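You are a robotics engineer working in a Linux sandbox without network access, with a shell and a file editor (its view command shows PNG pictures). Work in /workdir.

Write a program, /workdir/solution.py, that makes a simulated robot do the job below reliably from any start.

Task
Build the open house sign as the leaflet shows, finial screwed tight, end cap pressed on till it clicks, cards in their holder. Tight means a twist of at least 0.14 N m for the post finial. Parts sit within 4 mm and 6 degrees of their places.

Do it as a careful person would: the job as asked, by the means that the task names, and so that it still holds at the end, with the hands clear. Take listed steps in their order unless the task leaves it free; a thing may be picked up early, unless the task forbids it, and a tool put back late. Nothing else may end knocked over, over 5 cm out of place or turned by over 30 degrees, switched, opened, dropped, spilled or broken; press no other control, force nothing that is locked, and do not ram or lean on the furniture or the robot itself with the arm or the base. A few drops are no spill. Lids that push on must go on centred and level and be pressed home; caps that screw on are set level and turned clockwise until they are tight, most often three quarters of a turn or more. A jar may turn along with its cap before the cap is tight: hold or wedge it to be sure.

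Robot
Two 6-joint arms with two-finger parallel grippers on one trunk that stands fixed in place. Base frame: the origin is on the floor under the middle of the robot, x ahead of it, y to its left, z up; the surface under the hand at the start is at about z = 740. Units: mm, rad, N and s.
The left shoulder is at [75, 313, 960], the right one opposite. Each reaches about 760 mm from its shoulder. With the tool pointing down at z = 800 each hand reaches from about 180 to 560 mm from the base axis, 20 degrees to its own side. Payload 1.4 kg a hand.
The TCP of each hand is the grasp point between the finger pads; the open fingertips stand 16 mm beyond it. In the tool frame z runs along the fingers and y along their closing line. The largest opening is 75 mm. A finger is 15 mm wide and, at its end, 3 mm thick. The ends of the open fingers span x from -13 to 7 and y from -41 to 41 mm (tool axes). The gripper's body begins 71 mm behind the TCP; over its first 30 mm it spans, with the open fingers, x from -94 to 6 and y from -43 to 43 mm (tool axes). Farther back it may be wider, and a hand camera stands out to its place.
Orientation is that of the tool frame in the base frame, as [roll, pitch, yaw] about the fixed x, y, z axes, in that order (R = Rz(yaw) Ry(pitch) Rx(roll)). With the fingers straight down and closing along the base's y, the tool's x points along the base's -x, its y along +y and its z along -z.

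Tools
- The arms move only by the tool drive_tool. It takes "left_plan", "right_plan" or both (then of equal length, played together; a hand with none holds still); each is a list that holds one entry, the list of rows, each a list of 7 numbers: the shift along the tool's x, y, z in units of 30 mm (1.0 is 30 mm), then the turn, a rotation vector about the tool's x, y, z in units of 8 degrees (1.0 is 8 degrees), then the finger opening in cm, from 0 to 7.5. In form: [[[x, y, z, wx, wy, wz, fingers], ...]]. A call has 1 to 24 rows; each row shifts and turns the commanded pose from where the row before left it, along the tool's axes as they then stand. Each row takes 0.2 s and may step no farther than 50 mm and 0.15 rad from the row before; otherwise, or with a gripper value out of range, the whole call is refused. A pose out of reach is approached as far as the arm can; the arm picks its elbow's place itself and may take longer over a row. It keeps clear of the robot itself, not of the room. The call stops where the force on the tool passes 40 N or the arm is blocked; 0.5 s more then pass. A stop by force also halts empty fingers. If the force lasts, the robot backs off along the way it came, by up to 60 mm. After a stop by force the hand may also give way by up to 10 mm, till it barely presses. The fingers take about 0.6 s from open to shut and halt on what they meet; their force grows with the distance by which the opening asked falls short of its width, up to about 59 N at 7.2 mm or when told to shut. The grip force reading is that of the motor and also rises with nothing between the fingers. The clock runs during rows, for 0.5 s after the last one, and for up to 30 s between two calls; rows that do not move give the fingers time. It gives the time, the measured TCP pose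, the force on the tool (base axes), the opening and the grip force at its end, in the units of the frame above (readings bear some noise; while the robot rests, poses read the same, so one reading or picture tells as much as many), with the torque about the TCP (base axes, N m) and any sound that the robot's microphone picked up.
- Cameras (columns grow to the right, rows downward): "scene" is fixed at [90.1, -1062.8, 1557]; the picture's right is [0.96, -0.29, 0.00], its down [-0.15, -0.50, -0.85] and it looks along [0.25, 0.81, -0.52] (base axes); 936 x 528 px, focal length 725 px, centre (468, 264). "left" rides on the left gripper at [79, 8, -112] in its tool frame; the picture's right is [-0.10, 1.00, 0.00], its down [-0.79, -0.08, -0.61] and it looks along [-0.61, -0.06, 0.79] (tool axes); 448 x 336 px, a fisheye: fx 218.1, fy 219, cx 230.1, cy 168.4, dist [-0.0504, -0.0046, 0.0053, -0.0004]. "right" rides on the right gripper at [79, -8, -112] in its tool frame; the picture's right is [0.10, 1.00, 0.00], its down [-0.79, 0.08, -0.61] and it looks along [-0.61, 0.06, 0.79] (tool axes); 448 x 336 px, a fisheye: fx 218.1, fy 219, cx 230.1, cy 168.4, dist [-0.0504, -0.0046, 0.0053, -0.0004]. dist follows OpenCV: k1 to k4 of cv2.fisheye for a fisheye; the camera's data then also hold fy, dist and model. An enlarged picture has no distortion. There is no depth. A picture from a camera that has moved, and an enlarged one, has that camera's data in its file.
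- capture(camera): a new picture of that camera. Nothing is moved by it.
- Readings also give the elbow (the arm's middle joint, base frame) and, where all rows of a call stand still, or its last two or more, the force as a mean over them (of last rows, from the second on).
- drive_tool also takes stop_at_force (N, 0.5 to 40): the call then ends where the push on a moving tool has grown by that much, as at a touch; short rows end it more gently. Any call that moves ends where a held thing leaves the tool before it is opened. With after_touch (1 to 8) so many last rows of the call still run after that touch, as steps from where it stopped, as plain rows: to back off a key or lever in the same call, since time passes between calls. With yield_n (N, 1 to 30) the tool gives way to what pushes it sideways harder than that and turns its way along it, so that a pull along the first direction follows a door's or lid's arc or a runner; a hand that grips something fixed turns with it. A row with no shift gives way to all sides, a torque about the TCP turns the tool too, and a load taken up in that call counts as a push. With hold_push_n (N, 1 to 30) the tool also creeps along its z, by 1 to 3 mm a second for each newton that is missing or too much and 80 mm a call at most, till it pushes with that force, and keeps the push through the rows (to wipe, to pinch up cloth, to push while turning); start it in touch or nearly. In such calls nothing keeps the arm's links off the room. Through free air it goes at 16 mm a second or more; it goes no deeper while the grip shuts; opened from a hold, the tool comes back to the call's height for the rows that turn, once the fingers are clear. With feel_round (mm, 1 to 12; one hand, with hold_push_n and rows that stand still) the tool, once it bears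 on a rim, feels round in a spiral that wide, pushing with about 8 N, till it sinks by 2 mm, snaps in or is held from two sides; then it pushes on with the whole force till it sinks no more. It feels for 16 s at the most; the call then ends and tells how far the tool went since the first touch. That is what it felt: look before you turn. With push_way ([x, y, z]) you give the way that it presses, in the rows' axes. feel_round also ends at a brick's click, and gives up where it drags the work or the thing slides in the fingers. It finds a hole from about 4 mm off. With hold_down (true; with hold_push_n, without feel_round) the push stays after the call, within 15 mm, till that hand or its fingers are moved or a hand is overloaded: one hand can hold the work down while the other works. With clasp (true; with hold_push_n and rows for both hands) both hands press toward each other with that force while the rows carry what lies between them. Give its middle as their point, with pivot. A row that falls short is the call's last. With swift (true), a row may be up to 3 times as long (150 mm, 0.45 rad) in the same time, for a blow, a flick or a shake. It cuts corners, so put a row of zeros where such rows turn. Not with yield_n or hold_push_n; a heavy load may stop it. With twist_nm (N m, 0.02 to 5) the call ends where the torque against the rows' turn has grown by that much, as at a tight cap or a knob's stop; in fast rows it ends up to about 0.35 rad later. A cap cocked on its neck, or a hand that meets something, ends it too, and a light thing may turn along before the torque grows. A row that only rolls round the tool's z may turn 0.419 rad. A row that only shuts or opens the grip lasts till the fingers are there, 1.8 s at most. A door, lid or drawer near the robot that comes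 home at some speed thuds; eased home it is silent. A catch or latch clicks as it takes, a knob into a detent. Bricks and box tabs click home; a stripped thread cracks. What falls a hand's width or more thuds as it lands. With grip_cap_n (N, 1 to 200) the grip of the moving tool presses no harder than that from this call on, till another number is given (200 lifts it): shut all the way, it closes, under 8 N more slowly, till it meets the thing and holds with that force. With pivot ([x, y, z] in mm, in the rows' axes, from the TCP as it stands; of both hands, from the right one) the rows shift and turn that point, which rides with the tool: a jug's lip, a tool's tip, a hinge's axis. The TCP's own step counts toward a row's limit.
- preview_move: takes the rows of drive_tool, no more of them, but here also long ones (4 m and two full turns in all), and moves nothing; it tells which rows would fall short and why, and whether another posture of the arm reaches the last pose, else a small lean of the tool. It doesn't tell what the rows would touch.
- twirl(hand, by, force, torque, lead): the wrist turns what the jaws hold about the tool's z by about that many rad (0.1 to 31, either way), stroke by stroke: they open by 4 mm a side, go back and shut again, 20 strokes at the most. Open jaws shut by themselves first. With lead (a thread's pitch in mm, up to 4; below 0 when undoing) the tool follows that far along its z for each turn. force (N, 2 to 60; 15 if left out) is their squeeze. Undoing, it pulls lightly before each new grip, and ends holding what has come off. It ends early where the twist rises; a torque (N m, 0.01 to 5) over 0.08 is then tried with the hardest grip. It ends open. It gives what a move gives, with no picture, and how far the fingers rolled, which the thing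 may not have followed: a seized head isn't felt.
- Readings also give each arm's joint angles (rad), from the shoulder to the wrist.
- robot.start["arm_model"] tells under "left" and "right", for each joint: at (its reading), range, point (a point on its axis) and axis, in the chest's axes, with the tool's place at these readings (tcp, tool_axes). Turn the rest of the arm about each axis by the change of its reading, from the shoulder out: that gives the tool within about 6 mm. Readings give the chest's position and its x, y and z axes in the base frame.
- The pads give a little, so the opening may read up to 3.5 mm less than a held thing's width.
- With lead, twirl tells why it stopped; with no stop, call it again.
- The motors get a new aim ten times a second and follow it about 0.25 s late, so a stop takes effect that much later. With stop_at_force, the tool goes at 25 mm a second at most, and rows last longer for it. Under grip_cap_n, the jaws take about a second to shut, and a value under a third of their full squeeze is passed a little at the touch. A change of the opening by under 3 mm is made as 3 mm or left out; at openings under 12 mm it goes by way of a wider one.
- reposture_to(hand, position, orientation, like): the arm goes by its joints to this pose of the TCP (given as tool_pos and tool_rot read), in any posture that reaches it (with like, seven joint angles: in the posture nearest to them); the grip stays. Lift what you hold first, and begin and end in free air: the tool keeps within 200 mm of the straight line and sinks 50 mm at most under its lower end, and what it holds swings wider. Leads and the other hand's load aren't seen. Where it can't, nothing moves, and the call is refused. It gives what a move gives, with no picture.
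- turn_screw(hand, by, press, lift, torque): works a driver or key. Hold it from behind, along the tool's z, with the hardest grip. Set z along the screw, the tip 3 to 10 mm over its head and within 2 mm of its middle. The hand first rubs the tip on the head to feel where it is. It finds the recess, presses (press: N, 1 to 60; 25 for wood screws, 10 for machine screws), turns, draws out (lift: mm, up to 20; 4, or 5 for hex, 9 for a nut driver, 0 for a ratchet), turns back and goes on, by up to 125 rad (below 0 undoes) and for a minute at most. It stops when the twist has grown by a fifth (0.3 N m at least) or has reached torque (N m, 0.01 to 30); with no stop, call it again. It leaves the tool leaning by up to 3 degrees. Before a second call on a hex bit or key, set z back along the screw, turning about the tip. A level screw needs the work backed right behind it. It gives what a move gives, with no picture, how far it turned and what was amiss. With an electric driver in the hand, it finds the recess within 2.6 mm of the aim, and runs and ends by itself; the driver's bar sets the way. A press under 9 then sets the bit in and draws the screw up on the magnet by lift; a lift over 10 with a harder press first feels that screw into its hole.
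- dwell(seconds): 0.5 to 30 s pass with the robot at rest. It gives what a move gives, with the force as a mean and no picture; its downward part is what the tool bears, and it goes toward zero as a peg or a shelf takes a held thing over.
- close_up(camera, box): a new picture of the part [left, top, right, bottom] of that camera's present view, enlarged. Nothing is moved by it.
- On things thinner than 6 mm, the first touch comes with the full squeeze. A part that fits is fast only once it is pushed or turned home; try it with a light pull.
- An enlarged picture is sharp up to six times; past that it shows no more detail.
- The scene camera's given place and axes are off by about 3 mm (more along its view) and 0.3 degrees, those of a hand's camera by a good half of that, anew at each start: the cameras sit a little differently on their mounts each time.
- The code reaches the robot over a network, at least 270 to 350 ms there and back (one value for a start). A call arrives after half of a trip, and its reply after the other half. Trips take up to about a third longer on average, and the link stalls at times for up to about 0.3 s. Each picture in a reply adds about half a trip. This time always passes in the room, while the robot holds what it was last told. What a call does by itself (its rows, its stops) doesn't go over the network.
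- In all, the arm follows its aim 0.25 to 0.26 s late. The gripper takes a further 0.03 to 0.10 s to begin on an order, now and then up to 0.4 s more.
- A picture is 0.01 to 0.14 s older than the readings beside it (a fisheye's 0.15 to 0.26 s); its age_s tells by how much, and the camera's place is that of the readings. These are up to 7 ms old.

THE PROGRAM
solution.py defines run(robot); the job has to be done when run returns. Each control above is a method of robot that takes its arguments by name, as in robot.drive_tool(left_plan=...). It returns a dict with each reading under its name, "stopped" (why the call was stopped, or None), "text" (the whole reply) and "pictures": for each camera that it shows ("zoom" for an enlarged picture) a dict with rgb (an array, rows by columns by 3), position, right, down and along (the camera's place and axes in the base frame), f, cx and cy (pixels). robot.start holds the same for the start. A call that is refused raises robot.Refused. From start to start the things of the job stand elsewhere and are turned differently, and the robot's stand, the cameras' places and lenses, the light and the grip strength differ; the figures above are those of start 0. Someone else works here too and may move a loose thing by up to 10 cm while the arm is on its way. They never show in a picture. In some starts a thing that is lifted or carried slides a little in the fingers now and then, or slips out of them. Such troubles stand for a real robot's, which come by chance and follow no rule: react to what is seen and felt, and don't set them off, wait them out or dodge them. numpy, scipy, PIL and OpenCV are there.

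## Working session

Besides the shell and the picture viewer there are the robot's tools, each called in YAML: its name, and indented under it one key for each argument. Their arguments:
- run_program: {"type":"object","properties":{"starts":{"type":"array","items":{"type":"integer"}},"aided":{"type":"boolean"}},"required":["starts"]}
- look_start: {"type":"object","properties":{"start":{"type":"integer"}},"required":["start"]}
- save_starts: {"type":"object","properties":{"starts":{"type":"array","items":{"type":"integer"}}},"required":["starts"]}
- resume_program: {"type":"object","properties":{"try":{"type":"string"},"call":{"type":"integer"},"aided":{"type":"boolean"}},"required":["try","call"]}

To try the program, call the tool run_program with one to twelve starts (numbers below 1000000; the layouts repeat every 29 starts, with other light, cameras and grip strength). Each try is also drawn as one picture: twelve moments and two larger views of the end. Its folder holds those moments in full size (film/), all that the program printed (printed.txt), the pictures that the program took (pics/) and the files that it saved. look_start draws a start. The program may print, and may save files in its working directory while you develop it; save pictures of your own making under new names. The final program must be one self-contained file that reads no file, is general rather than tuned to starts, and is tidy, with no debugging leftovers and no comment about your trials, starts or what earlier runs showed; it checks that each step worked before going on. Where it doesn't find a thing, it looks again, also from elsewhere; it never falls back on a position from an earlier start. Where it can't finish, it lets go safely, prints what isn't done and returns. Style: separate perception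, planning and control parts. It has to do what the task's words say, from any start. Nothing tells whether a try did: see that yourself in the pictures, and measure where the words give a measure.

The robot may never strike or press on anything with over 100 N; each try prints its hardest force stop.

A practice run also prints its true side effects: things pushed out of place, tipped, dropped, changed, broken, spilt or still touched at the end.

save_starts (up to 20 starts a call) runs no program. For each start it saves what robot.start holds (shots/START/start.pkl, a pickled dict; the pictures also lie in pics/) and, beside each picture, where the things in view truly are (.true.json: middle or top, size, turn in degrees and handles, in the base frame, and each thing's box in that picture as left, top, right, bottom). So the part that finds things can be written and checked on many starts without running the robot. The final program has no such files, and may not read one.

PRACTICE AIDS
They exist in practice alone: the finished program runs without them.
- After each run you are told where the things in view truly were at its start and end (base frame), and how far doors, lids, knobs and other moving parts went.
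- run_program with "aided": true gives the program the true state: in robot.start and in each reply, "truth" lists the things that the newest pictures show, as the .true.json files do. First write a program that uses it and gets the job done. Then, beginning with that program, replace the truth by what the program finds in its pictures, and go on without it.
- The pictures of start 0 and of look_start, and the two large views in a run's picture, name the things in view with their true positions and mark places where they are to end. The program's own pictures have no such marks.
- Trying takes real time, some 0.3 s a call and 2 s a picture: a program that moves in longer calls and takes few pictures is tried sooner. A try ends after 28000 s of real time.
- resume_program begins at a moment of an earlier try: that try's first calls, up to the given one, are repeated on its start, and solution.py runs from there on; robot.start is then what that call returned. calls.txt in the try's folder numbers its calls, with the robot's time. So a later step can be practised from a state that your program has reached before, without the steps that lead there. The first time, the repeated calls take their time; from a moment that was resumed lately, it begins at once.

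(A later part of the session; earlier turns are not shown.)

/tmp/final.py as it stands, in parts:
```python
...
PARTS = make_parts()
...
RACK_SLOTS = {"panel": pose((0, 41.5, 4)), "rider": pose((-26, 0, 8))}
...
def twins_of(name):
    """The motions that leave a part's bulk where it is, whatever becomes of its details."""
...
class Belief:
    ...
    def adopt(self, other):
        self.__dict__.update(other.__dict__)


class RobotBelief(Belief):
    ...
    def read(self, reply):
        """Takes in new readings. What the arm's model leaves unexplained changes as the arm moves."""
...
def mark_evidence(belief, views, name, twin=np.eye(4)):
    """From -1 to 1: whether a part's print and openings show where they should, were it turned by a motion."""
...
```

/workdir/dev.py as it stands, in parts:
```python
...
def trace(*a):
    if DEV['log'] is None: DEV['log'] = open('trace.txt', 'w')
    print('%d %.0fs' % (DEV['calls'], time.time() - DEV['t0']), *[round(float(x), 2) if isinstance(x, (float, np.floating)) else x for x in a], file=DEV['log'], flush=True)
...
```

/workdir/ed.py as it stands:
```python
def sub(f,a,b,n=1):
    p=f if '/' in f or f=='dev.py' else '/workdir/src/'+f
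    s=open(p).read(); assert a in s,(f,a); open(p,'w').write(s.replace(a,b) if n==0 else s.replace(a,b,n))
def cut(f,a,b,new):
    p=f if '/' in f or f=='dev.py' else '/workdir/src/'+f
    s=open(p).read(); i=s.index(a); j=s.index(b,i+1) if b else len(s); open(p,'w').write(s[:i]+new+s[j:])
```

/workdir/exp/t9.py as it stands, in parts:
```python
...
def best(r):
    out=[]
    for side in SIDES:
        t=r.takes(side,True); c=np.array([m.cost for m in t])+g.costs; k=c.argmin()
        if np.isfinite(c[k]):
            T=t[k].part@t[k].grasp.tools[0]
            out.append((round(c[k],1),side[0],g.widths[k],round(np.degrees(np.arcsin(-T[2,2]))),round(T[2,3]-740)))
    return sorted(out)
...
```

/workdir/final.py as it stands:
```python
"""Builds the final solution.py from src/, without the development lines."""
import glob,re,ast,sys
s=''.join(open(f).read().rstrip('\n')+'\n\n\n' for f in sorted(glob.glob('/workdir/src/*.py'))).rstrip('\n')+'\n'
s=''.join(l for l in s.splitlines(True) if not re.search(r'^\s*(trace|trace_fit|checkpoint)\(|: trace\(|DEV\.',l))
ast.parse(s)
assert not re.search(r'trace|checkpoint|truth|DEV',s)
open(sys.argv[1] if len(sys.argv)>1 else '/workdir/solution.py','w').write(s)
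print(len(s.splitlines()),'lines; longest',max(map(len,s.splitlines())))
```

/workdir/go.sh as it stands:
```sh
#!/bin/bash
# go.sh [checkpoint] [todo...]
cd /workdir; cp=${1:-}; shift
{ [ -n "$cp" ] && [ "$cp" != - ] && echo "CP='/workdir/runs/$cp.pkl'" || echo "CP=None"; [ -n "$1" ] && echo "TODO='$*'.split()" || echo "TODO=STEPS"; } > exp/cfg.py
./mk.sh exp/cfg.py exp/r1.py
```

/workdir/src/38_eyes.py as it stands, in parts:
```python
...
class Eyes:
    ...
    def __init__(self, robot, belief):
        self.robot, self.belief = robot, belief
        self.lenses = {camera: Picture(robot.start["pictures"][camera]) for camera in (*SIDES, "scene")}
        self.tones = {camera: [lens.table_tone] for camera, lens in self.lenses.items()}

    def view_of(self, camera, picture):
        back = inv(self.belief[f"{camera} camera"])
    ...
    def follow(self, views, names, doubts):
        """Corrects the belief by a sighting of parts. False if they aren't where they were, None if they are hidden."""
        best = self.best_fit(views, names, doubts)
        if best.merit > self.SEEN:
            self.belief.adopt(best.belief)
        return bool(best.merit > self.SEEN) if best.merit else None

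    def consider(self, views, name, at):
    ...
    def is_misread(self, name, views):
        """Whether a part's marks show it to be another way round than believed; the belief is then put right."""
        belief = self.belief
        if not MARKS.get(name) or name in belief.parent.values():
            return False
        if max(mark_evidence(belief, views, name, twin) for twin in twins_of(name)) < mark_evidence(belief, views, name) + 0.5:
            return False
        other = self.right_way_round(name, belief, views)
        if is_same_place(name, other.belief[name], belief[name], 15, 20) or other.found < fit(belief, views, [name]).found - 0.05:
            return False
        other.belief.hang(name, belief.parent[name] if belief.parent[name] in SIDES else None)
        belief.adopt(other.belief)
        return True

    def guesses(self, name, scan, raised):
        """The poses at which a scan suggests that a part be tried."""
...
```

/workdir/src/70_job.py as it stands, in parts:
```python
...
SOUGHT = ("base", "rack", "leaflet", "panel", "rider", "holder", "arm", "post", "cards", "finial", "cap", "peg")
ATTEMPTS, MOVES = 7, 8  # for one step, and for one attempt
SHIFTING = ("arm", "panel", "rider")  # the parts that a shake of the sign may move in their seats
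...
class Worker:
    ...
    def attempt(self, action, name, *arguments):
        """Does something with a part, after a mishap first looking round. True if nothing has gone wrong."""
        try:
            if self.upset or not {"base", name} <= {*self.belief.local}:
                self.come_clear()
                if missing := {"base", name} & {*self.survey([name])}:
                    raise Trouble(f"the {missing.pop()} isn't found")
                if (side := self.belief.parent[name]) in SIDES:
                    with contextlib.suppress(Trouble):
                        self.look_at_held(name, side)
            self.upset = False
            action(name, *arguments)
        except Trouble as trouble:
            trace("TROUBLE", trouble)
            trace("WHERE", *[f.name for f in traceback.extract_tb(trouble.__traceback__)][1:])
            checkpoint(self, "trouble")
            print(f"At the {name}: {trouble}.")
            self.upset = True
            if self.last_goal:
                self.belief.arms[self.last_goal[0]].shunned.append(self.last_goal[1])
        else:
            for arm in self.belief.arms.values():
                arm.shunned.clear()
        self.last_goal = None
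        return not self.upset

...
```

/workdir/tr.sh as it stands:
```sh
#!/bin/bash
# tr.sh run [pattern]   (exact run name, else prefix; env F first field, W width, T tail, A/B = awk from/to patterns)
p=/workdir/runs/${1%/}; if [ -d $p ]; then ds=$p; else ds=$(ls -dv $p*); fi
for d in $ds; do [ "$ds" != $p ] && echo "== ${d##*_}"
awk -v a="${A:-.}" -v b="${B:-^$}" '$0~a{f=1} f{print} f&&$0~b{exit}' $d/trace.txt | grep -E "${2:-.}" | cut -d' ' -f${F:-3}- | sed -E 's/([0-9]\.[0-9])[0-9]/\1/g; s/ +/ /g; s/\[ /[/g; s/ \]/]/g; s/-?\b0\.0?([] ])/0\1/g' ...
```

```bash
cd /workdir; rm -rf runs/054_*/pics runs/054_*/film runs/054_*/f*.jpg; python3 - <<'E'
from ed import *
f='src/38_eyes.py'
sub(f,'''        self.tones = {camera: [lens.table_tone] for camera, lens in self.lenses.items()}
''','''        self.tones = {camera: [lens.table_tone] for camera, lens in self.lenses.items()}
        self.proof = dict.fromkeys(PARTS, 0.0)  # how clearly a part's marks have borne out its pose since it was found
''')
sub(f,'''        if max(mark_evidence(belief, views, name, twin) for twin in twins_of(name)) < mark_evidence(belief, views, name) + 0.5:
            return False
''','''        evidence = mark_evidence(belief, views, name)
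        if max(mark_evidence(belief, views, name, twin) for twin in twins_of(name)) < evidence + 0.5 + 0.6 * self.proof[name]:
            self.proof[name] = max(self.proof[name], evidence)
            return False
''')
sub(f,'''        belief.adopt(other.belief)
        return True
''','''        belief.adopt(other.belief)
        self.proof[name] = 0.0
        return True
''')
sub(f,'''            belief.adopt(best.belief)
            for other in RACK_SLOTS:''','''            belief.adopt(best.belief)
            self.proof[name] = 0.0
            for other in RACK_SLOTS:''')
E
python3 final.py /tmp/final.py; cat src/00_head.py src/20_kin.py
```

```text
3309 lines; longest 140
"""Builds the open house sign: post, arm, peg, panel, end cap, rider, finial, holder, cards.

The file has five parts: geometry, models, perception, planning and control, followed by the
steps of the job. Lengths are in mm, angles in rad, forces in N; poses are 4 x 4 matrices.
"""
import contextlib
import copy
import functools
import itertools
import re
from dataclasses import dataclass, replace

import cv2
import numpy as np
from scipy import ndimage
from scipy.sparse.csgraph import dijkstra
from scipy.spatial import ConvexHull
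from scipy.spatial.transform import Rotation

# ======================================================================================
# Geometry
# ======================================================================================

X, Y, Z = np.eye(3)
DEG = np.pi / 180


def unit(v):
    v = np.asarray(v, float)
    return v / np.maximum(np.linalg.norm(v, axis=-1, keepdims=True), 1e-12)


def norm(v):
    return np.linalg.norm(v, axis=-1)


def dot(a, b):
    return (a * b).sum(-1)


def rot(vector):
    return Rotation.from_rotvec(np.array(vector, float)).as_matrix()


def rotvec(matrix):
    return Rotation.from_matrix(matrix).as_rotvec()


def pose(position=(0, 0, 0), axes=np.eye(3)):
    position, axes = np.asarray(position, float), np.asarray(axes, float)
    out = np.zeros(np.broadcast_shapes(position.shape[:-1], axes.shape[:-2]) + (4, 4))
    out[..., :3, :3], out[..., :3, 3], out[..., 3, 3] = axes, position, 1
    return out


def inv(frame):
    axes = np.swapaxes(frame[..., :3, :3], -1, -2)
    return pose(-(axes @ frame[..., :3, 3:])[..., 0], axes)


def apply(frame, points):
    """Points given in a frame, in the axes in which that frame is given."""
    points = np.asarray(points, float)
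    if frame.ndim == 2:
        return points @ frame[:3, :3].T + frame[:3, 3]
    return points @ np.swapaxes(frame[..., :3, :3], -1, -2) + frame[..., None, :3, 3]


def shifted(frame, step):
    return pose(step) @ frame


def turned(frame, vector, about=None):
    """The frame turned by a rotation vector about a point (its own origin by default)."""
    about = frame[:3, 3] if about is None else np.asarray(about, float)
    return pose(about, rot(vector)) @ pose(-about) @ frame


def nudged(frame, twist):
    return shifted(turned(frame, twist[3:]), twist[:3])


def difference(goal, frame):
    """The twist by which nudged() takes the frame to the goal."""
    return np.r_[goal[:3, 3] - frame[:3, 3], rotvec(goal[:3, :3] @ frame[:3, :3].T)]


def alike(one, other, mm, degrees):
    twist = difference(one, other)
    return norm(twist[:3]) < mm and norm(twist[3:]) < degrees * DEG


def between(start, end, share):
    return nudged(start, share * difference(end, start))


def swing(a, b):
    """The shortest rotation vector that takes direction a to direction b."""
    normal = np.cross(a, b)
    return unit(normal) * np.arctan2(norm(normal), np.dot(a, b))


def wrap(angle):
    return (angle + np.pi) % (2 * np.pi) - np.pi


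def screw(twist):
    """The small motion of a frame for a twist given in its own axes."""
    twist = np.asarray(twist, float)
    return pose(twist[..., :3], rot(twist[..., 3:]))


def unscrew(frame):
    return np.r_[frame[:3, 3], rotvec(frame[:3, :3])]


def adjoint(frame):
    """Takes a twist in a frame's own axes to the axes in which that frame is given."""
    out = np.kron(np.eye(2), frame[:3, :3])
    out[:3, 3:] = np.cross(frame[:3, 3], frame[:3, :3].T).T
    return out


def spread(mm, degrees):
    """A covariance of twists from standard deviations (one for all axes, or one for each)."""
    return np.diag(np.r_[np.ones(3) * mm, np.full(3, DEG) * degrees] ** 2)


def in_own_axes(frame, covariance):
    back = np.kron(np.eye(2), frame[:3, :3].T)
    return back @ covariance @ back.T


# ======================================================================================
# Models: the robot
# ======================================================================================

SIDES = ("left", "right")
OTHER = dict(zip(SIDES, SIDES[::-1]))
WIDEST = 75.0
FINGERTIP = 16.0
CAMERA_SPOT = (79, 0, -112)


def boxes(*ends):
    shape = Shape()
    for low, high in ends:
        shape.solid(corners(low, high), ANY)
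    return shape


def make_finger(side):
    """A finger of the shut gripper, in the tool's frame."""
    def cut(z, x_low, x_high, y_low, y_high):
        return [(x, side * y, z) for x in (x_low, x_high) for y in (y_low, y_high)]

    cuts = [cut(FINGERTIP, -5, 6, 0, 3), cut(-8, -28, 6.5, 0, 6.5), cut(-44, -70, 7, 0, 20), cut(-55, -96, 7, 0, 25),
            cut(-74, -96, 8, 0, 26)]
    finger = Shape()
    for near, far in zip(cuts, cuts[1:]):
        finger.solid(np.array(near + far, float), BLACK)
    return finger


FINGERS = {side: make_finger(side) for side in (-1, 1)}
PALM = boxes(((-94, -48, -92), (11, 48, -68)), ((-74, -30, -200), (-14, 30, -90)))
CAMERA_BOOM = boxes(((-14, -12, -135), (80, 12, -118)), ((76, -21, -138), (104, 21, -106)))
LIMBS = {
    1: boxes(((-42, -45, -60), (42, 45, 305))),
    2: boxes(((-40, -45, -40), (60, 45, 90)), ((40, -35, 28), (278, 35, 92))),
    3: boxes(((-32, -42, -32), (45, 42, 70)), ((36, -42, -25), (112, 42, 100))),
}
STAND = (boxes(((-140, -490, 0), (170, 490, 860)), ((-140, -490, 860), (130, 490, 900)),
               ((-110, -55, 900), (60, 55, 1500)), ((-110, -90, 1500), (220, 90, 1900))), pose())


def axis_turns(axis, angles):
    i, j = (axis + 1) % 3, (axis + 2) % 3
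    out = np.zeros(np.shape(angles) + (3, 3))
    out[..., axis, axis] = 1
    out[..., i, i] = out[..., j, j] = np.cos(angles)
    out[..., j, i] = np.sin(angles)
    out[..., i, j] = -out[..., j, i]
    return out


def hand_bodies(tool, gap, boom=True):
    fingers = [(finger, tool @ pose(side * gap / 2 * Y)) for side, finger in FINGERS.items()]
    return fingers + [(PALM, tool)] + [(CAMERA_BOOM, tool)] * boom


class Kinematics:
    """One arm. Its six angles are zero with the upper arm upright and the tool pointing ahead.

    flaws says how the arm differs from its drawing: the offsets of the six joints, the twist of
    its foot, and how far joints 2 to 5 sag for each N m. With no flaws it is the arm as read.
    """

    AXES = (2, 1, 1, 1, 2, 0)
    LINKS = np.array([[0, 0, 0], [20, 0, 0], [0, 0, 264], [245, 0, 60], [74, 0, 0], [0, 0, 0]], float)
    TOOL = pose((166.3, 0, -44), rot(Y * np.pi / 2))
    WEIGHTS = ((1, 14.4, (0, 0, 132)), (2, 9.6, (122, 0, 54)), (3, 4.6, (58, 0, 54)), (4, 3.9, (0, 0, 0)),
               (5, 5.4, (75, 0, 0)))
    STIFFNESS = np.array([400, 400, 400, 17, 17, 17]) * 1000  # N mm for each rad
    READ_ZERO = np.array([0, 0, np.pi / 2, 0, np.pi / 2, 0])
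    READ_INDEX = [0, 1, 3, 4, 5, 6]
    LEAST_FOLD = 0.2

    def __init__(self, side, start):
        model = start["arm_model"][side]
        mirror = -1 if side == "left" else 1
        self.origin = np.array(start["chest position"]) + np.array(model["point"][0]) * (1, 1, 0)
        self.signs = np.array([mirror, 1, 1, 1, -mirror, mirror])
        ends = self.angles(np.transpose(model["range"]))
        self.low, self.high = ends.min(0), ends.max(0)
        self.straight = -np.arctan2(self.LINKS[3, 0], self.LINKS[3, 2])
        self.low[2] = self.straight + self.LEAST_FOLD
        self.flaws = np.zeros(16)
        self.shunned = []  # postures in which the present step has gone wrong

    def angles(self, readings):
        return (np.array(readings)[..., self.READ_INDEX] - self.READ_ZERO) * self.signs

    def foot(self):
        return pose(self.origin) @ screw(self.flaws[6:12])

    def chain(self, angles):
        frame, out = self.foot(), []
        for j, axis in enumerate(self.AXES):
            frame = frame @ pose(self.LINKS[j], axis_turns(axis, angles[..., j]))
            out.append(frame)
        return out + [frame @ self.TOOL]

    def loads(self, q):
        """The torques (N m) that the arm's weight puts on its joints."""
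        frames, torques = self.chain(q), np.zeros(q.shape)
        for link, weight, at in self.WEIGHTS:
            centre = (frames[link] @ pose(at))[..., :3, 3]
            for j in range(1, min(link, 4) + 1):
                lever, axis = centre - frames[j][..., :3, 3], frames[j][..., :3, self.AXES[j]]
                torques[..., j] += weight / 1000 * (lever[..., 0] * axis[..., 1] - lever[..., 1] * axis[..., 0])
        return torques

    def play(self, q):
        """How far the joints truly are from their readings."""
        return self.flaws[:6] + self.loads(q) * np.r_[0, self.flaws[12:], 0] if self.flaws.any() else 0.0

    def frames(self, q):
        """The frames of the six links and of the tool."""
        q = np.asarray(q, float)
        return self.chain(q + self.play(q))

    def tool(self, q):
        return self.frames(q)[-1]

    def bodies(self, q, gap, boom=True):
        frames = self.frames(q)
        return [(shape, frames[link]) for link, shape in LIMBS.items()] + hand_bodies(frames[-1], gap, boom)

    def jacobian(self, q, point=None):
        """The tool's twist (shift of a point or the TCP, then turn) for a unit turn of each joint."""
        frames = self.frames(q)
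        point = frames[-1][..., :3, 3] if point is None else point
        return np.stack([np.concatenate([np.cross(f[..., :3, a], point - f[..., :3, 3]), f[..., :3, a]], -1)
                         for f, a in zip(frames, self.AXES)], -1)

    def compliance(self, q, point):
        """How far a point that moves with the tool gives way for each newton."""
        levers = self.jacobian(q, point)[..., :3, :]
        return levers / self.STIFFNESS @ np.swapaxes(levers, -1, -2)

    def solve(self, tool):
        """Joint angles for tool poses, and the room left to the nearest limit (below 0: out of reach)."""
        wrist = inv(self.foot()) @ tool @ inv(self.TOOL)
        at = wrist[..., :3, 3]
        yaw = np.arctan2(at[..., 1], at[..., 0])
        axes = axis_turns(2, -yaw) @ wrist[..., :3, :3]
        pitch = np.arctan2(-axes[..., 2, 0], axes[..., 0, 0])
        bend = np.arcsin(np.clip(axes[..., 1, 0], -1, 1))
        roll = np.arctan2(-axes[..., 1, 2], axes[..., 1, 1])
        out = np.hypot(at[..., 0], at[..., 1]) - self.LINKS[1, 0] - self.LINKS[4, 0] * np.cos(pitch)
        up = at[..., 2] + self.LINKS[4, 0] * np.sin(pitch)
        upper, fore = self.LINKS[2, 2], norm(self.LINKS[3])
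        cosine = (out ** 2 + up ** 2 - upper ** 2 - fore ** 2) / (2 * upper * fore)
        fold = np.arccos(np.clip(cosine, -1, np.cos(0.8 * self.LEAST_FOLD)))
        shoulder = np.arctan2(out, up) - np.arctan2(fore * np.sin(fold), upper + fore * np.cos(fold))
        elbow = fold + self.straight
        angles = np.stack([yaw, shoulder, elbow, wrap(pitch - shoulder - elbow), bend, roll], -1)
        q = angles - self.play(angles - self.play(angles))
        below = q - self.low
        below[..., 2] = np.cos(self.LEAST_FOLD) - cosine
        return q, np.minimum(below, self.high - q).min(-1)
```

```bash
cd /workdir; python3 - <<'E'
from ed import *
f='src/70_job.py'
s=open(f).read()
s=s.replace("contextlib.suppress(Trouble)","contextlib.suppress(*MISHAPS)").replace('''        except Trouble as trouble:
            trace("TROUBLE", trouble)''','''        except MISHAPS as trouble:
            trace("TROUBLE", "CRASH " * (type(trouble) is not Trouble) + str(trouble))''')
s=s.replace('''ATTEMPTS, MOVES =''','''MISHAPS = (Trouble, ArithmeticError, LookupError, ValueError)  # what a step may raise when things aren't as believed
ATTEMPTS, MOVES =''')
open(f,'w').write(s)
E
cat > lint.py <<'E'
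import ast,sys,re,builtins,collections
src=open(sys.argv[1]).read(); tree=ast.parse(src)
words=collections.Counter(re.findall(r'[A-Za-z_]\w*',src))
defs=set(dir(builtins))
for n in ast.walk(tree):
    if isinstance(n,(ast.FunctionDef,ast.ClassDef)):
        defs.add(n.name)
        if words[n.name]<2 and not n.name.startswith('__') and n.name!='run': print('unused def',n.name)
    if isinstance(n,ast.Name) and isinstance(n.ctx,ast.Store): defs.add(n.id)
    if isinstance(n,ast.arg): defs.add(n.arg)
    if isinstance(n,ast.alias): defs.add(n.asname or n.name)
    if isinstance(n,ast.ExceptHandler): defs.add(n.name)
loads={n.id for n in ast.walk(tree) if isinstance(n,ast.Name) and isinstance(n.ctx,ast.Load)}
attrs={n.attr for n in ast.walk(tree) if isinstance(n,ast.Attribute) and isinstance(n.ctx,ast.Load)}
print('undefined',loads-defs)
for n in tree.body:
    for t in ast.walk(n) if isinstance(n,(ast.Assign,ast.Import,ast.ImportFrom)) else ():
        k=t.id if isinstance(t,ast.Name) and isinstance(t.ctx,ast.Store) else (t.asname or t.name) if isinstance(t,ast.alias) else None
        if k and k not in loads: print('unused global',k)
for n in ast.walk(tree):
    if isinstance(n,ast.FunctionDef):
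        if n.name not in loads|attrs and not n.name.startswith('__') and n.name!='run': print('uncalled',n.name)
        L={x.id for x in ast.walk(n) if isinstance(x,ast.Name) and isinstance(x.ctx,ast.Load)}
        S={x.id for x in ast.walk(n) if isinstance(x,ast.Name) and isinstance(x.ctx,ast.Store)}|{x.arg for x in ast.walk(n) if isinstance(x,ast.arg)}
        if S-L-{'_','self'}: print(n.lineno,n.name,'unused',S-L-{'_','self'})
    if isinstance(n,ast.Attribute) and isinstance(n.ctx,ast.Store) and n.attr not in attrs: print('unused attr',n.attr)
E
python3 final.py /tmp/final.py && python3 lint.py /tmp/final.py; ./go.sh -; cat exp/cfg.py; cp -r src old/src_055
```

```text
3310 lines; longest 140
undefined set()
unused global _
1480 part_skin unused {'p'}
2198 plan_slide unused {'arm'}
2203 tipping unused {'arm'}
2835 sidestep unused {'name'}
2842 slide_back unused {'name'}
3044 press_on unused {'goal'}
CP=None
TODO=STEPS
```

run_program:
  starts: [200,201,202,203,204,205,206,207,208,209,210,211]
  aided: true

```text
start 200: the program ran to its end; ended at 1852 s after 1114 calls; force stops 0; side effects: none; picture: runs/055_start200/film.png
truly, at the start (base frame, mm): sign post middle [291.0, 100.0, 754.0], turned -110.0 degrees; sign arm middle [312.0, -214.0, 754.0], turned -96.0 degrees; brass locking peg middle [637.0, 13.0, 760.0], turned -103.0 degrees; hanging sign panel middle [506.0, 190.0, 806.0], turned -107.0 degrees; rider strip middle [473.0, 227.0, 764.0], turned -107.0 degrees; card holder middle [251.0, -251.0, 754.0], turned 85.0 degrees; sales card pack middle [589.0, 109.0, 765.0], turned 105.0 degrees; arm end cap middle [602.0, -299.0, 749.0], turned 66.0 degrees; post finial middle [382.0, -290.0, 755.0], turned -114.0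 degrees; sign base middle [470.0, -75.0, 768.0], turned -90.0 degrees; sign parts rack middle [466.0, 202.0, 749.0], turned -107.0 degrees
truly, at the end (base frame, mm): sign post middle [495.0, 9.0, 858.0], turned 90.0 degrees; sign arm middle [494.0, -77.0, 908.0], turned 90.0 degrees; brass locking peg middle [495.0, 32.0, 919.0], turned -84.0 degrees; hanging sign panel middle [495.0, -92.0, 863.0], turned -91.0 degrees; rider strip middle [494.0, -93.0, 929.0], turned -90.0 degrees; card holder middle [431.0, -15.0, 771.0], turned 90.0 degrees; sales card pack middle [431.0, -16.0, 786.0], turned 90.0 degrees; arm end cap middle [493.0, -202.0, 904.0], turned -1.0 degrees; post finial middle [495.0, 8.0, 973.0], turned -155.0 degrees
At the arm: the arm has slid in the hand.
At the peg: a move was stopped: stopped in row 10 (right hand): the held thing left the tool; the commanded pose is now the measured one.
At the holder: a move was stopped: stopped in row 5 (left hand): the held thing left the tool; the commanded pose is now the measured one.

start 201: the program ran to its end; ended at 1933 s after 1179 calls; force stops 0; side effects: none; picture: runs/055_start201/film.png
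truly, at the start (base frame, mm): sign post middle [276.0, -91.0, 754.0], turned -91.0 degrees; sign arm middle [358.0, -242.0, 754.0], turned -90.0 degrees; brass locking peg middle [523.0, -335.0, 760.0], turned -155.0 degrees; hanging sign panel middle [515.0, 76.0, 806.0], turned -94.0 degrees; rider strip middle [475.0, 105.0, 764.0], turned -94.0 degrees; card holder middle [499.0, -433.0, 754.0], turned -66.0 degrees; sales card pack middle [693.0, 28.0, 765.0], turned 93.0 degrees; arm end cap middle [423.0, -515.0, 749.0], turned -163.0 degrees; post finial middle [357.0, -565.0, 755.0], turned -103.0 degrees; sign parts rack middle [473.0, 79.0, 749.0], turned -94.0 degrees
truly, at the end (base frame, mm): sign post middle [524.0, -103.0, 858.0], turned -105.0 degrees; sign arm middle [500.0, -186.0, 908.0], turned 75.0 degrees; hanging sign panel middle [496.0, -202.0, 863.0], turned -105.0 degrees; rider strip middle [495.0, -204.0, 929.0], turned -106.0 degrees; card holder middle [455.0, -111.0, 771.0], turned -105.0 degrees; sales card pack middle [455.0, -110.0, 786.0], turned 75.0 degrees; arm end cap middle [466.0, -307.0, 904.0], turned 34.0 degrees; post finial middle [523.0, -104.0, 973.0], turned 117.0 degrees
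truly, parts that move: back door lever turns from 0 (shut) to 40 (open) degrees: -0 at the start, -0 to -0 on the way, -0 at the end
At the cap: the cap doesn't click.
At the holder: the holder isn't where it should lie.

start 202: the program ran to its end; ended at 1662 s after 985 calls; force stops 0; side effects: none; picture: runs/055_start202/film.png
truly, at the start (base frame, mm): sign post middle [322.0, 52.0, 754.0], turned -69.0 degrees; sign arm middle [286.0, -236.0, 754.0], turned -75.0 degrees; brass locking peg middle [311.0, 280.0, 760.0], turned -112.0 degrees; hanging sign panel middle [498.0, 180.0, 806.0], turned -91.0 degrees; rider strip middle [457.0, 207.0, 764.0], turned -91.0 degrees; card holder middle [374.0, -465.0, 754.0], turned 0.0 degrees; sales card pack middle [563.0, 328.0, 765.0], turned 18.0 degrees; arm end cap middle [483.0, -305.0, 749.0], turned 142.0 degrees; post finial middle [391.0, -329.0, 755.0], turned -149.0 degrees; sign parts rack middle [456.0, 181.0, 749.0], turned -91.0 degrees; sign base middle [470.0, -75.0, 768.0], turned -90.0 degrees
truly, at the end (base frame, mm): sign post middle [495.0, 9.0, 858.0], turned -90.0 degrees; sign arm middle [493.0, -79.0, 907.0], turned 90.0 degrees; brass locking peg middle [495.0, 31.0, 919.0], turned -125.0 degrees; hanging sign panel middle [493.0, -93.0, 863.0], turned -91.0 degrees; rider strip middle [493.0, -95.0, 929.0], turned -91.0 degrees; card holder middle [431.0, -16.0, 771.0], turned 90.0 degrees; sales card pack middle [431.0, -17.0, 786.0], turned -90.0 degrees; arm end cap middle [491.0, -204.0, 903.0], turned -3.0 degrees; post finial middle [495.0, 8.0, 973.0], turned -110.0 degrees
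At the rider: the right hand met something.
At the finial: a move was stopped: stopped in row 6 (right hand): the held thing left the tool; the commanded pose is now the measured one.

start 203: the program ran to its end; ended at 2634 s after 1436 calls; force stops 0; side effects: none; picture: runs/055_start203/film.png
truly, at the start (base frame, mm): sign post middle [294.0, 145.0, 754.0], turned -76.0 degrees; sign arm middle [341.0, -114.0, 754.0], turned -79.0 degrees; brass locking peg middle [603.0, -143.0, 760.0], turned 43.0 degrees; hanging sign panel middle [500.0, 253.0, 806.0], turned -104.0 degrees; rider strip middle [466.0, 288.0, 764.0], turned -104.0 degrees; card holder middle [449.0, -250.0, 754.0], turned 50.0 degrees; sales card pack middle [659.0, 284.0, 765.0], turned 125.0 degrees; arm end cap middle [270.0, -227.0, 749.0], turned -50.0 degrees; post finial middle [242.0, -68.0, 755.0], turned -176.0 degrees; sign parts rack middle [460.0, 263.0, 749.0], turned -104.0 degrees
truly, at the end (base frame, mm): sign post middle [495.0, 59.0, 858.0], turned 90.0 degrees; sign arm middle [494.0, -30.0, 908.0], turned 90.0 degrees; brass locking peg middle [496.0, 80.0, 919.0], turned 79.0 degrees; hanging sign panel middle [493.0, -44.0, 863.0], turned -92.0 degrees; rider strip middle [603.0, 21.0, 742.0], turned -174.0 degrees; card holder middle [431.0, 35.0, 771.0], turned 90.0 degrees; sales card pack middle [431.0, 36.0, 786.0], turned 90.0 degrees; arm end cap middle [491.0, -155.0, 904.0], turned -179.0 degrees; post finial middle [495.0, 57.0, 973.0], turned -171.0 degrees
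At the finial: the rider isn't seen on the sign.
At the rider: no way is found to bring the rider to its place.
At the rider: no way is found to bring the rider to its place.
At the rider: no way is found to bring the rider to its place.
At the rider: no way is found to bring the rider to its place.
At the rider: no way is found to bring the rider to its place.
At the rider: no way is found to bring the rider to its place.
At the rider: no way is found to bring the rider to its place.
At the rider: no way is found to bring the rider to its place.
At the rider: no way is found to bring the rider to its place.
At the rider: no way is found to bring the rider to its place.
At the rider: no way is found to bring the rider to its place.
At the rider: no way is found to bring the rider to its place.
At the rider: no way is found to bring the rider to its place.
At the rider: no way is found to bring the rider to its place.
At the rider: no way is found to bring the rider to its place.
At the rider: no way is found to bring the rider to its place.
At the rider: no way is found to bring the rider to its place.
At the rider: no way is found to bring the rider to its place.

start 204: the program ran to its end; ended at 1643 s after 960 calls; force stops 0; side effects: none; picture: runs/055_start204/film.png
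truly, at the start (base frame, mm): sign post middle [395.0, 77.0, 754.0], turned -85.0 degrees; sign arm middle [326.0, -295.0, 754.0], turned -92.0 degrees; brass locking peg middle [332.0, -122.0, 760.0], turned 149.0 degrees; hanging sign panel middle [607.0, 99.0, 806.0], turned -83.0 degrees; rider strip middle [562.0, 120.0, 764.0], turned -83.0 degrees; card holder middle [390.0, -526.0, 754.0], turned 82.0 degrees; sales card pack middle [607.0, -115.0, 765.0], turned 46.0 degrees; arm end cap middle [449.0, -359.0, 749.0], turned 95.0 degrees; post finial middle [558.0, -358.0, 755.0], turned 155.0 degrees; sign base middle [470.0, -175.0, 768.0], turned -90.0 degrees; sign parts rack middle [565.0, 94.0, 749.0], turned -83.0 degrees
truly, at the end (base frame, mm): sign post middle [496.0, -91.0, 858.0], turned 90.0 degrees; sign arm middle [494.0, -177.0, 908.0], turned 90.0 degrees; brass locking peg middle [496.0, -68.0, 919.0], turned -170.0 degrees; hanging sign panel middle [494.0, -190.0, 863.0], turned -91.0 degrees; rider strip middle [494.0, -194.0, 929.0], turned -91.0 degrees; card holder middle [431.0, -115.0, 771.0], turned 90.0 degrees; sales card pack middle [432.0, -116.0, 786.0], turned 90.0 degrees; arm end cap middle [493.0, -302.0, 904.0], turned -1.0 degrees; post finial middle [496.0, -92.0, 973.0], turned 157.0 degrees
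truly, parts that move: back door lever turns from 0 (shut) to 40 (open) degrees: -0 at the start, -0 to -0 on the way, -0 at the end
At the cards: a move was stopped: stopped in row 6 (right hand): the held thing left the tool; the commanded pose is now the measured one.
At the cards: the cards has turned too far in the hand.

start 205: the program ran to its end; ended at 1673 s after 957 calls; force stops 0; side effects: none; picture: runs/055_start205/film.png
truly, at the start (base frame, mm): sign post middle [326.0, 30.0, 754.0], turned -89.0 degrees; sign arm middle [377.0, -297.0, 754.0], turned -92.0 degrees; brass locking peg middle [591.0, -171.0, 760.0], turned -18.0 degrees; hanging sign panel middle [498.0, 202.0, 806.0], turned -58.0 degrees; rider strip middle [448.0, 202.0, 764.0], turned -58.0 degrees; card holder middle [530.0, -337.0, 754.0], turned 94.0 degrees; sales card pack middle [286.0, -137.0, 765.0], turned -83.0 degrees; arm end cap middle [442.0, -439.0, 749.0], turned 175.0 degrees; post finial middle [295.0, -342.0, 755.0], turned -139.0 degrees; sign base middle [470.0, -125.0, 768.0], turned -90.0 degrees; sign parts rack middle [462.0, 180.0, 749.0], turned -58.0 degrees; sign leaflet middle [724.0, -353.0, 873.0], turned -90.0 degrees
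truly, at the end (base frame, mm): sign post middle [519.0, -50.0, 858.0], turned -105.0 degrees; sign arm middle [495.0, -134.0, 907.0], turned 75.0 degrees; brass locking peg middle [525.0, -29.0, 919.0], turned 66.0 degrees; hanging sign panel middle [491.0, -149.0, 863.0], turned -106.0 degrees; rider strip middle [491.0, -150.0, 929.0], turned -106.0 degrees; card holder middle [451.0, -56.0, 771.0], turned -105.0 degrees; sales card pack middle [450.0, -56.0, 786.0], turned -105.0 degrees; arm end cap middle [461.0, -254.0, 903.0], turned 164.0 degrees; post finial middle [519.0, -51.0, 973.0], turned -145.0 degrees
truly, parts that move: back door lever turns from 0 (shut) to 40 (open) degrees: -0 at the start, -0 to -0 on the way, -0 at the end

start 206: the program ran to its end; ended at 1644 s after 1015 calls; force stops 0; side effects: none; picture: runs/055_start206/film.png
truly, at the start (base frame, mm): sign post middle [308.0, 115.0, 754.0], turned -76.0 degrees; sign arm middle [335.0, -188.0, 754.0], turned -94.0 degrees; brass locking peg middle [498.0, 385.0, 760.0], turned 124.0 degrees; hanging sign panel middle [496.0, 221.0, 806.0], turned -78.0 degrees; rider strip middle [450.0, 238.0, 764.0], turned -78.0 degrees; card holder middle [267.0, -99.0, 754.0], turned -95.0 degrees; sales card pack middle [651.0, 265.0, 765.0], turned 27.0 degrees; arm end cap middle [572.0, -108.0, 749.0], turned -145.0 degrees; post finial middle [535.0, -233.0, 755.0], turned -61.0 degrees; sign parts rack middle [455.0, 212.0, 749.0], turned -78.0 degrees; sign base middle [470.0, -25.0, 768.0], turned -90.0 degrees
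truly, at the end (base frame, mm): sign post middle [495.0, 59.0, 858.0], turned 90.0 degrees; sign arm middle [493.0, -28.0, 907.0], turned 90.0 degrees; brass locking peg middle [495.0, 81.0, 919.0], turned 92.0 degrees; hanging sign panel middle [493.0, -44.0, 863.0], turned -91.0 degrees; rider strip middle [493.0, -47.0, 929.0], turned -91.0 degrees; card holder middle [431.0, 35.0, 771.0], turned -90.0 degrees; sales card pack middle [432.0, 36.0, 786.0], turned -90.0 degrees; arm end cap middle [491.0, -153.0, 903.0], turned -3.0 degrees; post finial middle [495.0, 58.0, 974.0], turned 20.0 degrees
At the post: the post isn't where it should lie.

start 207: the program ran to its end; ended at 1698 s after 1038 calls; force stops 0; side effects: none; picture: runs/055_start207/film.png
truly, at the start (base frame, mm): sign post middle [293.0, 71.0, 754.0], turned -59.0 degrees; sign arm middle [339.0, -243.0, 754.0], turned -96.0 degrees; brass locking peg middle [634.0, -91.0, 760.0], turned -130.0 degrees; hanging sign panel middle [542.0, 219.0, 806.0], turned -82.0 degrees; rider strip middle [497.0, 238.0, 764.0], turned -82.0 degrees; card holder middle [269.0, -182.0, 754.0], turned -110.0 degrees; sales card pack middle [640.0, 17.0, 765.0], turned 137.0 degrees; arm end cap middle [401.0, -251.0, 749.0], turned 6.0 degrees; post finial middle [248.0, -82.0, 755.0], turned 154.0 degrees; sign parts rack middle [501.0, 213.0, 749.0], turned -82.0 degrees; sign base middle [470.0, -75.0, 768.0], turned -90.0 degrees
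truly, at the end (base frame, mm): sign post middle [495.0, 9.0, 858.0], turned -90.0 degrees; sign arm middle [494.0, -79.0, 907.0], turned 90.0 degrees; brass locking peg middle [496.0, 30.0, 919.0], turned -101.0 degrees; hanging sign panel middle [493.0, -94.0, 863.0], turned -92.0 degrees; rider strip middle [493.0, -95.0, 929.0], turned -91.0 degrees; card holder middle [431.0, -15.0, 771.0], turned -90.0 degrees; sales card pack middle [430.0, -14.0, 786.0], turned 89.0 degrees; arm end cap middle [491.0, -204.0, 903.0], turned 178.0 degrees; post finial middle [495.0, 8.0, 974.0], turned -27.0 degrees

start 208: the program ran to its end; ended at 1645 s after 1011 calls; force stops 0; side effects: none; picture: runs/055_start208/film.png
truly, at the start (base frame, mm): sign post middle [327.0, 95.0, 754.0], turned -82.0 degrees; sign arm middle [386.0, -201.0, 754.0], turned -93.0 degrees; brass locking peg middle [320.0, 241.0, 760.0], turned -56.0 degrees; hanging sign panel middle [546.0, 242.0, 806.0], turned -87.0 degrees; rider strip middle [503.0, 266.0, 764.0], turned -87.0 degrees; card holder middle [568.0, -302.0, 754.0], turned 23.0 degrees; sales card pack middle [661.0, 243.0, 765.0], turned 174.0 degrees; arm end cap middle [450.0, -274.0, 749.0], turned -93.0 degrees; post finial middle [301.0, -283.0, 755.0], turned -136.0 degrees; sign base middle [520.0, -75.0, 768.0], turned -90.0 degrees; sign parts rack middle [504.0, 240.0, 749.0], turned -87.0 degrees
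truly, at the end (base frame, mm): sign post middle [513.0, 9.0, 858.0], turned 85.0 degrees; sign arm middle [505.0, -76.0, 908.0], turned 85.0 degrees; brass locking peg middle [515.0, 32.0, 919.0], turned -40.0 degrees; hanging sign panel middle [504.0, -91.0, 863.0], turned -95.0 degrees; rider strip middle [503.0, -93.0, 929.0], turned -96.0 degrees; card holder middle [448.0, -9.0, 771.0], turned 85.0 degrees; sales card pack middle [448.0, -9.0, 786.0], turned 85.0 degrees; arm end cap middle [493.0, -201.0, 904.0], turned 178.0 degrees; post finial middle [513.0, 8.0, 973.0], turned 131.0 degrees

start 209: the program ran to its end; ended at 3264 s after 2137 calls; force stops 0; side effects: none; picture: runs/055_start209/film.png
truly, at the start (base frame, mm): sign post middle [310.0, 19.0, 754.0], turned -120.0 degrees; sign arm middle [352.0, -331.0, 754.0], turned -87.0 degrees; brass locking peg middle [610.0, -145.0, 760.0], turned 31.0 degrees; hanging sign panel middle [624.0, 126.0, 806.0], turned -75.0 degrees; rider strip middle [577.0, 140.0, 764.0], turned -75.0 degrees; card holder middle [515.0, -479.0, 754.0], turned -99.0 degrees; sales card pack middle [704.0, -115.0, 765.0], turned 145.0 degrees; arm end cap middle [510.0, -379.0, 749.0], turned -50.0 degrees; post finial middle [244.0, -293.0, 755.0], turned -132.0 degrees; sign base middle [470.0, -175.0, 768.0], turned -90.0 degrees; sign parts rack middle [584.0, 115.0, 749.0], turned -75.0 degrees
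truly, at the end (base frame, mm): sign post middle [496.0, -91.0, 858.0], turned 90.0 degrees; sign arm middle [494.0, -178.0, 908.0], turned 90.0 degrees; brass locking peg middle [496.0, -69.0, 919.0], turned -9.0 degrees; hanging sign panel middle [495.0, -195.0, 863.0], turned -91.0 degrees; rider strip middle [494.0, -196.0, 929.0], turned -91.0 degrees; card holder middle [437.0, -116.0, 773.0], turned -90.0 degrees; sales card pack middle [307.0, 62.0, 784.0], turned 40.0 degrees; arm end cap middle [492.0, -303.0, 903.0], turned 178.0 degrees; post finial middle [496.0, -92.0, 973.0], turned 155.0 degrees
truly, parts that move: back door lever turns from 0 (shut) to 40 (open) degrees: -0 at the start, -0 to -0 on the way, -0 at the end
At the cards: the cards doesn't go in.
At the cards: the cards doesn't go in.
At the cards: the cards isn't found.
At the cards: the cards isn't found.
At the cards: the cards isn't found.
At the cards: the cards isn't found.
At the cards: the cards isn't found.

start 210: the program ran to its end; ended at 1570 s after 983 calls; force stops 0; side effects: none; picture: runs/055_start210/film.png
truly, at the start (base frame, mm): sign post middle [290.0, 144.0, 754.0], turned -91.0 degrees; sign arm middle [358.0, -130.0, 754.0], turned -82.0 degrees; brass locking peg middle [296.0, 321.0, 760.0], turned 55.0 degrees; hanging sign panel middle [468.0, 267.0, 806.0], turned -97.0 degrees; rider strip middle [429.0, 298.0, 764.0], turned -97.0 degrees; card holder middle [496.0, -323.0, 754.0], turned 78.0 degrees; sales card pack middle [658.0, 108.0, 765.0], turned 18.0 degrees; arm end cap middle [596.0, -40.0, 749.0], turned 20.0 degrees; post finial middle [609.0, -171.0, 755.0], turned 164.0 degrees; sign parts rack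 middle [426.0, 272.0, 749.0], turned -97.0 degrees; sign base middle [470.0, 25.0, 768.0], turned -90.0 degrees
truly, at the end (base frame, mm): sign post middle [495.0, 109.0, 858.0], turned 90.0 degrees; sign arm middle [493.0, 23.0, 908.0], turned 90.0 degrees; brass locking peg middle [495.0, 132.0, 919.0], turned 55.0 degrees; hanging sign panel middle [492.0, 9.0, 863.0], turned -91.0 degrees; rider strip middle [493.0, 5.0, 929.0], turned -91.0 degrees; card holder middle [430.0, 85.0, 771.0], turned 90.0 degrees; sales card pack middle [431.0, 85.0, 786.0], turned -90.0 degrees; arm end cap middle [490.0, -102.0, 904.0], turned 178.0 degrees; post finial middle [495.0, 108.0, 974.0], turned 64.0 degrees

start 211: the program ran to its end; ended at 1486 s after 907 calls; force stops 0; side effects: none; picture: runs/055_start211/film.png
truly, at the start (base frame, mm): sign post middle [328.0, 100.0, 754.0], turned -72.0 degrees; sign arm middle [349.0, -169.0, 754.0], turned -84.0 degrees; brass locking peg middle [583.0, 28.0, 760.0], turned -94.0 degrees; hanging sign panel middle [548.0, 203.0, 806.0], turned -119.0 degrees; rider strip middle [524.0, 246.0, 764.0], turned -119.0 degrees; card holder middle [362.0, -406.0, 754.0], turned -134.0 degrees; sales card pack middle [346.0, 304.0, 765.0], turned 57.0 degrees; arm end cap middle [243.0, -260.0, 749.0], turned 163.0 degrees; post finial middle [407.0, -328.0, 755.0], turned -83.0 degrees; sign parts rack middle [512.0, 223.0, 749.0], turned -119.0 degrees; sign base middle [470.0, -75.0, 768.0], turned -90.0 degrees; sign leaflet middle [666.0, -314.0, 873.0], turned -86.0 degrees
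truly, at the end (base frame, mm): sign post middle [495.0, 9.0, 858.0], turned -90.0 degrees; sign arm middle [493.0, -78.0, 908.0], turned 90.0 degrees; brass locking peg middle [495.0, 32.0, 919.0], turned -97.0 degrees; hanging sign panel middle [493.0, -94.0, 863.0], turned -92.0 degrees; rider strip middle [493.0, -95.0, 929.0], turned -91.0 degrees; card holder middle [430.0, -15.0, 771.0], turned -90.0 degrees; sales card pack middle [431.0, -14.0, 786.0], turned -90.0 degrees; arm end cap middle [491.0, -202.0, 904.0], turned -1.0 degrees; post finial middle [495.0, 8.0, 973.0], turned -160.0 degrees
```

```bash
cd /workdir; H=70 W=170 F=1 A="MOVE rider place" B="TROUBLE no way" ./tr.sh 055_start203 "TROUBLE|WHERE|MOVE|SIGN|PLACED|heard|stroke|height|released|ENTERED|LAG|turn [12] "
```

```text
480 1191s MOVE rider place right 1.6 inf 
518 1260s ENTERED rider 1
524 1271s released at 1.0 1.5 0.5
530 1276s SIGN {'rider': '-0.0/0.7'} true po+1.0 ar+0 pa-0.2 ri-0.5z929
530 1276s PLACED rider 0 0.6 0.2
535 1282s SIGN {'arm': '-0.1/2.3', 'panel': '0.4/1.3', 'rider': '-0.1/0.5'} true po+1.0 ar+0 pa-0.2 ri-0.5z929
535 1283s MOVE finial take left 5.2 4.7 
549 1298s MOVE finial place left 0.5 inf 
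573 1335s ENTERED finial 0
580 1349s released at 6.4 1.5 0.1
587 1358s SIGN {'finial': '6.3/0.1'} true po+1.0 ar+0 pa-0.2 ri+0.5z929
587 1358s PLACED finial 6.2 0 0.3
587 1358s stroke left 4.3 100.0 [-0.9 0 -0.3 9.]
597 1374s height 6.1 ['0.5', '0.0', '0.0'] true po+1.0 ar+0 pa-0.2 ri+0.5z929
606 1383s height 6.3 ['0.2', '0.3', '0.1'] true po+1.0 ar+0 pa-0.2 ri+0.5z929
614 1398s height 6.2 ['-0.9', '0.9', '0.0'] true po+1.0 ar+0 pa-0.2 ri+0.5z929
620 1408s height 6.4 ['-0.2', '0.7', '0.1'] true po+1.0 ar+0 pa-0.2 ri+0.5z929
622 1418s turn 1 100.0 0 
626 1432s turn 2 100.0 0 
637 1458s height 5.5 ['-0.2', '1.0', '-0.0'] true po+1.0 ar+0 pa-0.2 ri+0.5z929
654 1510s height 4.8 ['0.0', '0.8', '-0.0'] true po+1.0 ar+0 pa+0.8 ri+1.5z929
664 1552s TEXT drive_tool heard: thud
671 1566s height 4.0 ['2.4', '3.0', '-0.1'] true po+1.0 ar+3.0 pa+1.8
679 1579s SIGN {'post': '0.9/1.2', 'peg': '-0.6/0.5', 'finial': '3.6/0.2'} true po+1.0 ar+3.0 pa+1.8
684 1585s SIGN {'arm': '4.0/2.8', 'panel': '1.9/0.9', 'cap': '-0.0/0.3', 'rider': '-0.1/0.4'} true po+1.0 ar+3.0 pa+1.8
689 1592s SIGN {'rider': '0.1/0.6'} true po+1.0 ar+3.0 pa+1.8
695 1602s SIGN {'rider': '0.0/1.3'} true po+1.0 ar+3.0 pa+1.8
695 1602s TROUBLE the rider isn't seen on the sign
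695 1602s WHERE install review inspect
703 1610s SIGN {'finial': '3.5/0.1'} true po+1.0 ar+3.0 pa+1.8
708 1615s SIGN {'arm': '2.8/2.2', 'panel': '2.4/0.2'} true po+1.0 ar+3.0 pa+1.8
735 1683s MOVE rider take None inf inf 2.0 
735 1683s TROUBLE no way is found to bring the rider to its place
```

```bash
cd /workdir; H=80 W=150 F=1 A="MOVE holder place" B="TROUBLE the cards doesn" ./tr.sh 055_start209 "TROUBLE|WHERE|MOVE|SIGN|PLACED|heard|released|ENTERED|LAG|seen|edge|press|held|holder"
```

```text
860 2316s MOVE holder place right 5.2 inf 
863 2343s checkpoint holder lined up
866 2347s fit#272 holder n181 f71 w39 moved 0.4mm 0.2deg
866 2347s seen -8.7 [-2.6 -2.2 0] [0 0.8 -0.3]
872 2357s fit#274 holder n178 f66 w28 moved 0.2mm 0.1deg
872 2358s seen -8.2 [0.4 2.6 0] [0.1 -0.7 0.1]
875 2371s edge [49. 13. 0] -> 4.3 [0.2 0.9 0]
876 2379s press 6 2.5 1.0 -> 5.2 [0.2 -0.7 0] [-0.3 -0.4 0.1] [-3.6, -3.2, 6.7]
879 2383s fit#276 holder n181 f74 w49 moved 0.3mm 0.3deg
879 2383s seen 2.9 [0.1 -0.5 0] [-0.6 -0.5 0.4]
879 2383s ENTERED holder 0
880 2387s press 6.0 2.5 0 -> 4.3 [0.7 -0.4 0] [-0.6 -0.3 0.2] [1.9, 2.5, 6.0]
883 2391s fit#278 holder n182 f74 w49 moved 0.0mm 0.0deg
883 2391s seen 2.8 [0 -0.6 0] [-0.7 -0.4 0.5]
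884 2400s press 6.0 3.5 1 -> 5.3 [0.2 0.6 0] [-0.2 -0.1 0.2] [-4.3, -3.9, 7.0]
887 2405s fit#280 holder n183 f75 w48 moved 0.0mm 0.0deg
887 2406s seen 3.0 [0 0.4 0] [-0.4 -0.2 0.3]
888 2415s press 6.0 4.5 1.5 -> 5.2 [0.5 1.4 0] [-0.1 -0.1 0.2] [-0.8, -0.6, 9.4]
891 2420s fit#282 holder n182 f75 w49 moved 0.0mm 0.0deg
891 2421s seen 3.1 [0 0.4 0] [-0.4 -0.2 0.3]
892 2429s press 6.0 5 2 -> 5.1 [0.6 0.9 0] [0 -0.4 0.2] [4.0, 4.9, 11.9]
895 2434s fit#284 holder n182 f75 w49 moved 0.0mm 0.0deg
895 2434s seen 3.1 [0 0.4 0] [-0.3 -0.4 0.3]
896 2442s press 6.0 6 1.5 -> 6.2 [-0.1 1.1 0] [0 -0.1 0] [-3.8, -2.3, 9.7]
899 2446s fit#286 holder n182 f75 w49 moved 0.0mm 0.0deg
899 2447s seen 3.2 [0 0.5 0] [-0.4 -0.4 0.1]
900 2450s released at 1.8 0.3 1.1
906 2458s fit#288 holder n265 f77 w56 moved 0.0mm 0.0deg
906 2458s SIGN {'holder': '-0.1/0.4'} true po+1.0 ar+1.0 pa+0.8 ri+0.5z929
906 2458s checkpoint holder place
906 2458s PLACED holder 0 0.3 0.4
906 2458s checkpoint holder installed
906 2474s MOVE cards take right 28.8 13.9 
922 2502s held [-2.0 -0.4 -0.9 -0.4 0 0.2]
922 2503s MOVE cards set down right 15.4 inf 
931 2522s press 1 1.5 0 -> 0.3 [-1.4 0.5 0] [0.6 0.7 0] [-3.4, -1.5, 6.7]
936 2532s MOVE cards take right 9.3 0.9 
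951 2552s held [-0.3 0.1 -0.3 0.2 -0.1 0]
951 2552s MOVE cards place right 7.7 inf 
956 2561s seen -11.0 [-1.2 1.1 0] [0.6 0 -0.8]
963 2572s seen -8.2 [-1.4 1.0 0] [0 0.3 0]
966 2584s edge [44.5 -6.5 0] -> 2.6 [-9.3 -9.2 0]
967 2590s press 5.6 2.5 1.0 -> 7.2 [-11.9 -3.7 0] [-0.4 2.6 -0.9] [-4.4, -2.6, 1.8]
971 2598s seen 6.7 [-14.1 -2.9 0] [-0.9 3.5 -0.7]
980 2613s seen -7.0 [1.5 -0.8 0] [0.5 0.5 -0.3]
983 2623s edge [-44.5 -6.5 0] -> 6.0 [-9.8 -4.3 0]
984 2629s press 9.0 2.7 1.1 -> 12.0 [-14.1 -3.2 0] [-0.3 2.8 -0.9] [-3.9, -1.2, 0.7]
988 2634s seen 11.7 [-16.5 -1.7 -0.2] [-0.7 4.3 -0.4]
997 2648s seen -8.6 [0 -0.2 0] [-0.4 0.3 -0.1]
1003 2658s press 3.0 1 0 -> -0.3 [-2.6 -2.2 0] [-0.9 0.7 -0.2] [-4.0, -2.9, 3.8]
1004 2664s press 2.6 2.9 1.2 -> 3.5 [-7.8 -1.2 -0.1] [-0.5 2.0 -0.5] [-3.7, -3.2, 2.3]
1008 2672s seen 4.0 [-12.2 -1.2 -0.1] [-0.8 2.3 -0.3]
1017 2687s seen -7.4 [1.1 1.9 0] [-0.2 0.3 0]
1021 2699s edge [44.5 -6.5 0] -> 0.7 [-3.4 -5.6 0]
1022 2705s press 3.7 3.1 1.3 -> -0.1 [-3.7 -3.7 0] [-0.9 0.4 -0.1] [-5.6, -3.8, 4.1]
1026 2711s seen -0.9 [-4.8 -3.7 0] [-0.7 0.5 -0.1]
1035 2725s seen -7.5 [1.7 1.6 0] [0.5 -0.4 -0.4]
1038 2735s edge [-44.5 -6.5 0] -> 1.1 [-3.1 -0.8 0]
1039 2742s press 4.1 3.3 1.5 -> 1.1 [-5.9 -2.7 0] [-0.6 1.1 -0.6] [-6.7, -3.9, 6.0]
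1043 2747s seen 0 [-8.2 -2.0 0] [-0.5 1.8 -0.5]
1052 2761s seen -9.3 [0.8 0.8 0] [0.1 -0.6 -0.3]
1058 2772s press 3.0 1 0 -> -2.5 [0.4 -2.6 0] [-1.0 -0.4 -0.1] [2.5, 3.8, 8.2]
1059 2777s press 0.4 3.5 1.6 -> 0 [-4.0 -2.3 0] [-0.6 0.5 -0.5] [-5.8, -5.3, 3.7]
1063 2783s seen -1.4 [-4.2 -2.1 0] [-1.1 0.9 -0.2]
1072 2797s seen -8.7 [-0.1 1.8 0] [0 -0.2 0]
1075 2808s edge [44.5 -6.5 0] -> 0 [-1.5 -6.0 0]
1076 2815s press 2.9 3.7 1.7 -> -0.6 [-3.5 -6.4 0] [-1.4 0.3 -0.3] [0.9, 2.6, 7.5]
1080 2820s seen -0.7 [-4.0 -6.4 0] [-0.5 0.4 0]
1089 2833s seen -6.8 [2.3 -0.4 0] [0.7 0 -0.2]
1092 2843s edge [-44.5 -6.5 0] -> 1.4 [-5.1 -5.6 0]
1093 2849s press 4.4 3.9 1.8 -> 1.7 [-5.7 -5.0 0] [-0.6 1.2 -0.6] [-7.0, -5.1, 4.4]
1097 2854s seen 0.3 [-7.3 -4.5 0] [-0.1 1.5 -0.1]
1099 2859s TROUBLE the cards doesn't go in
```

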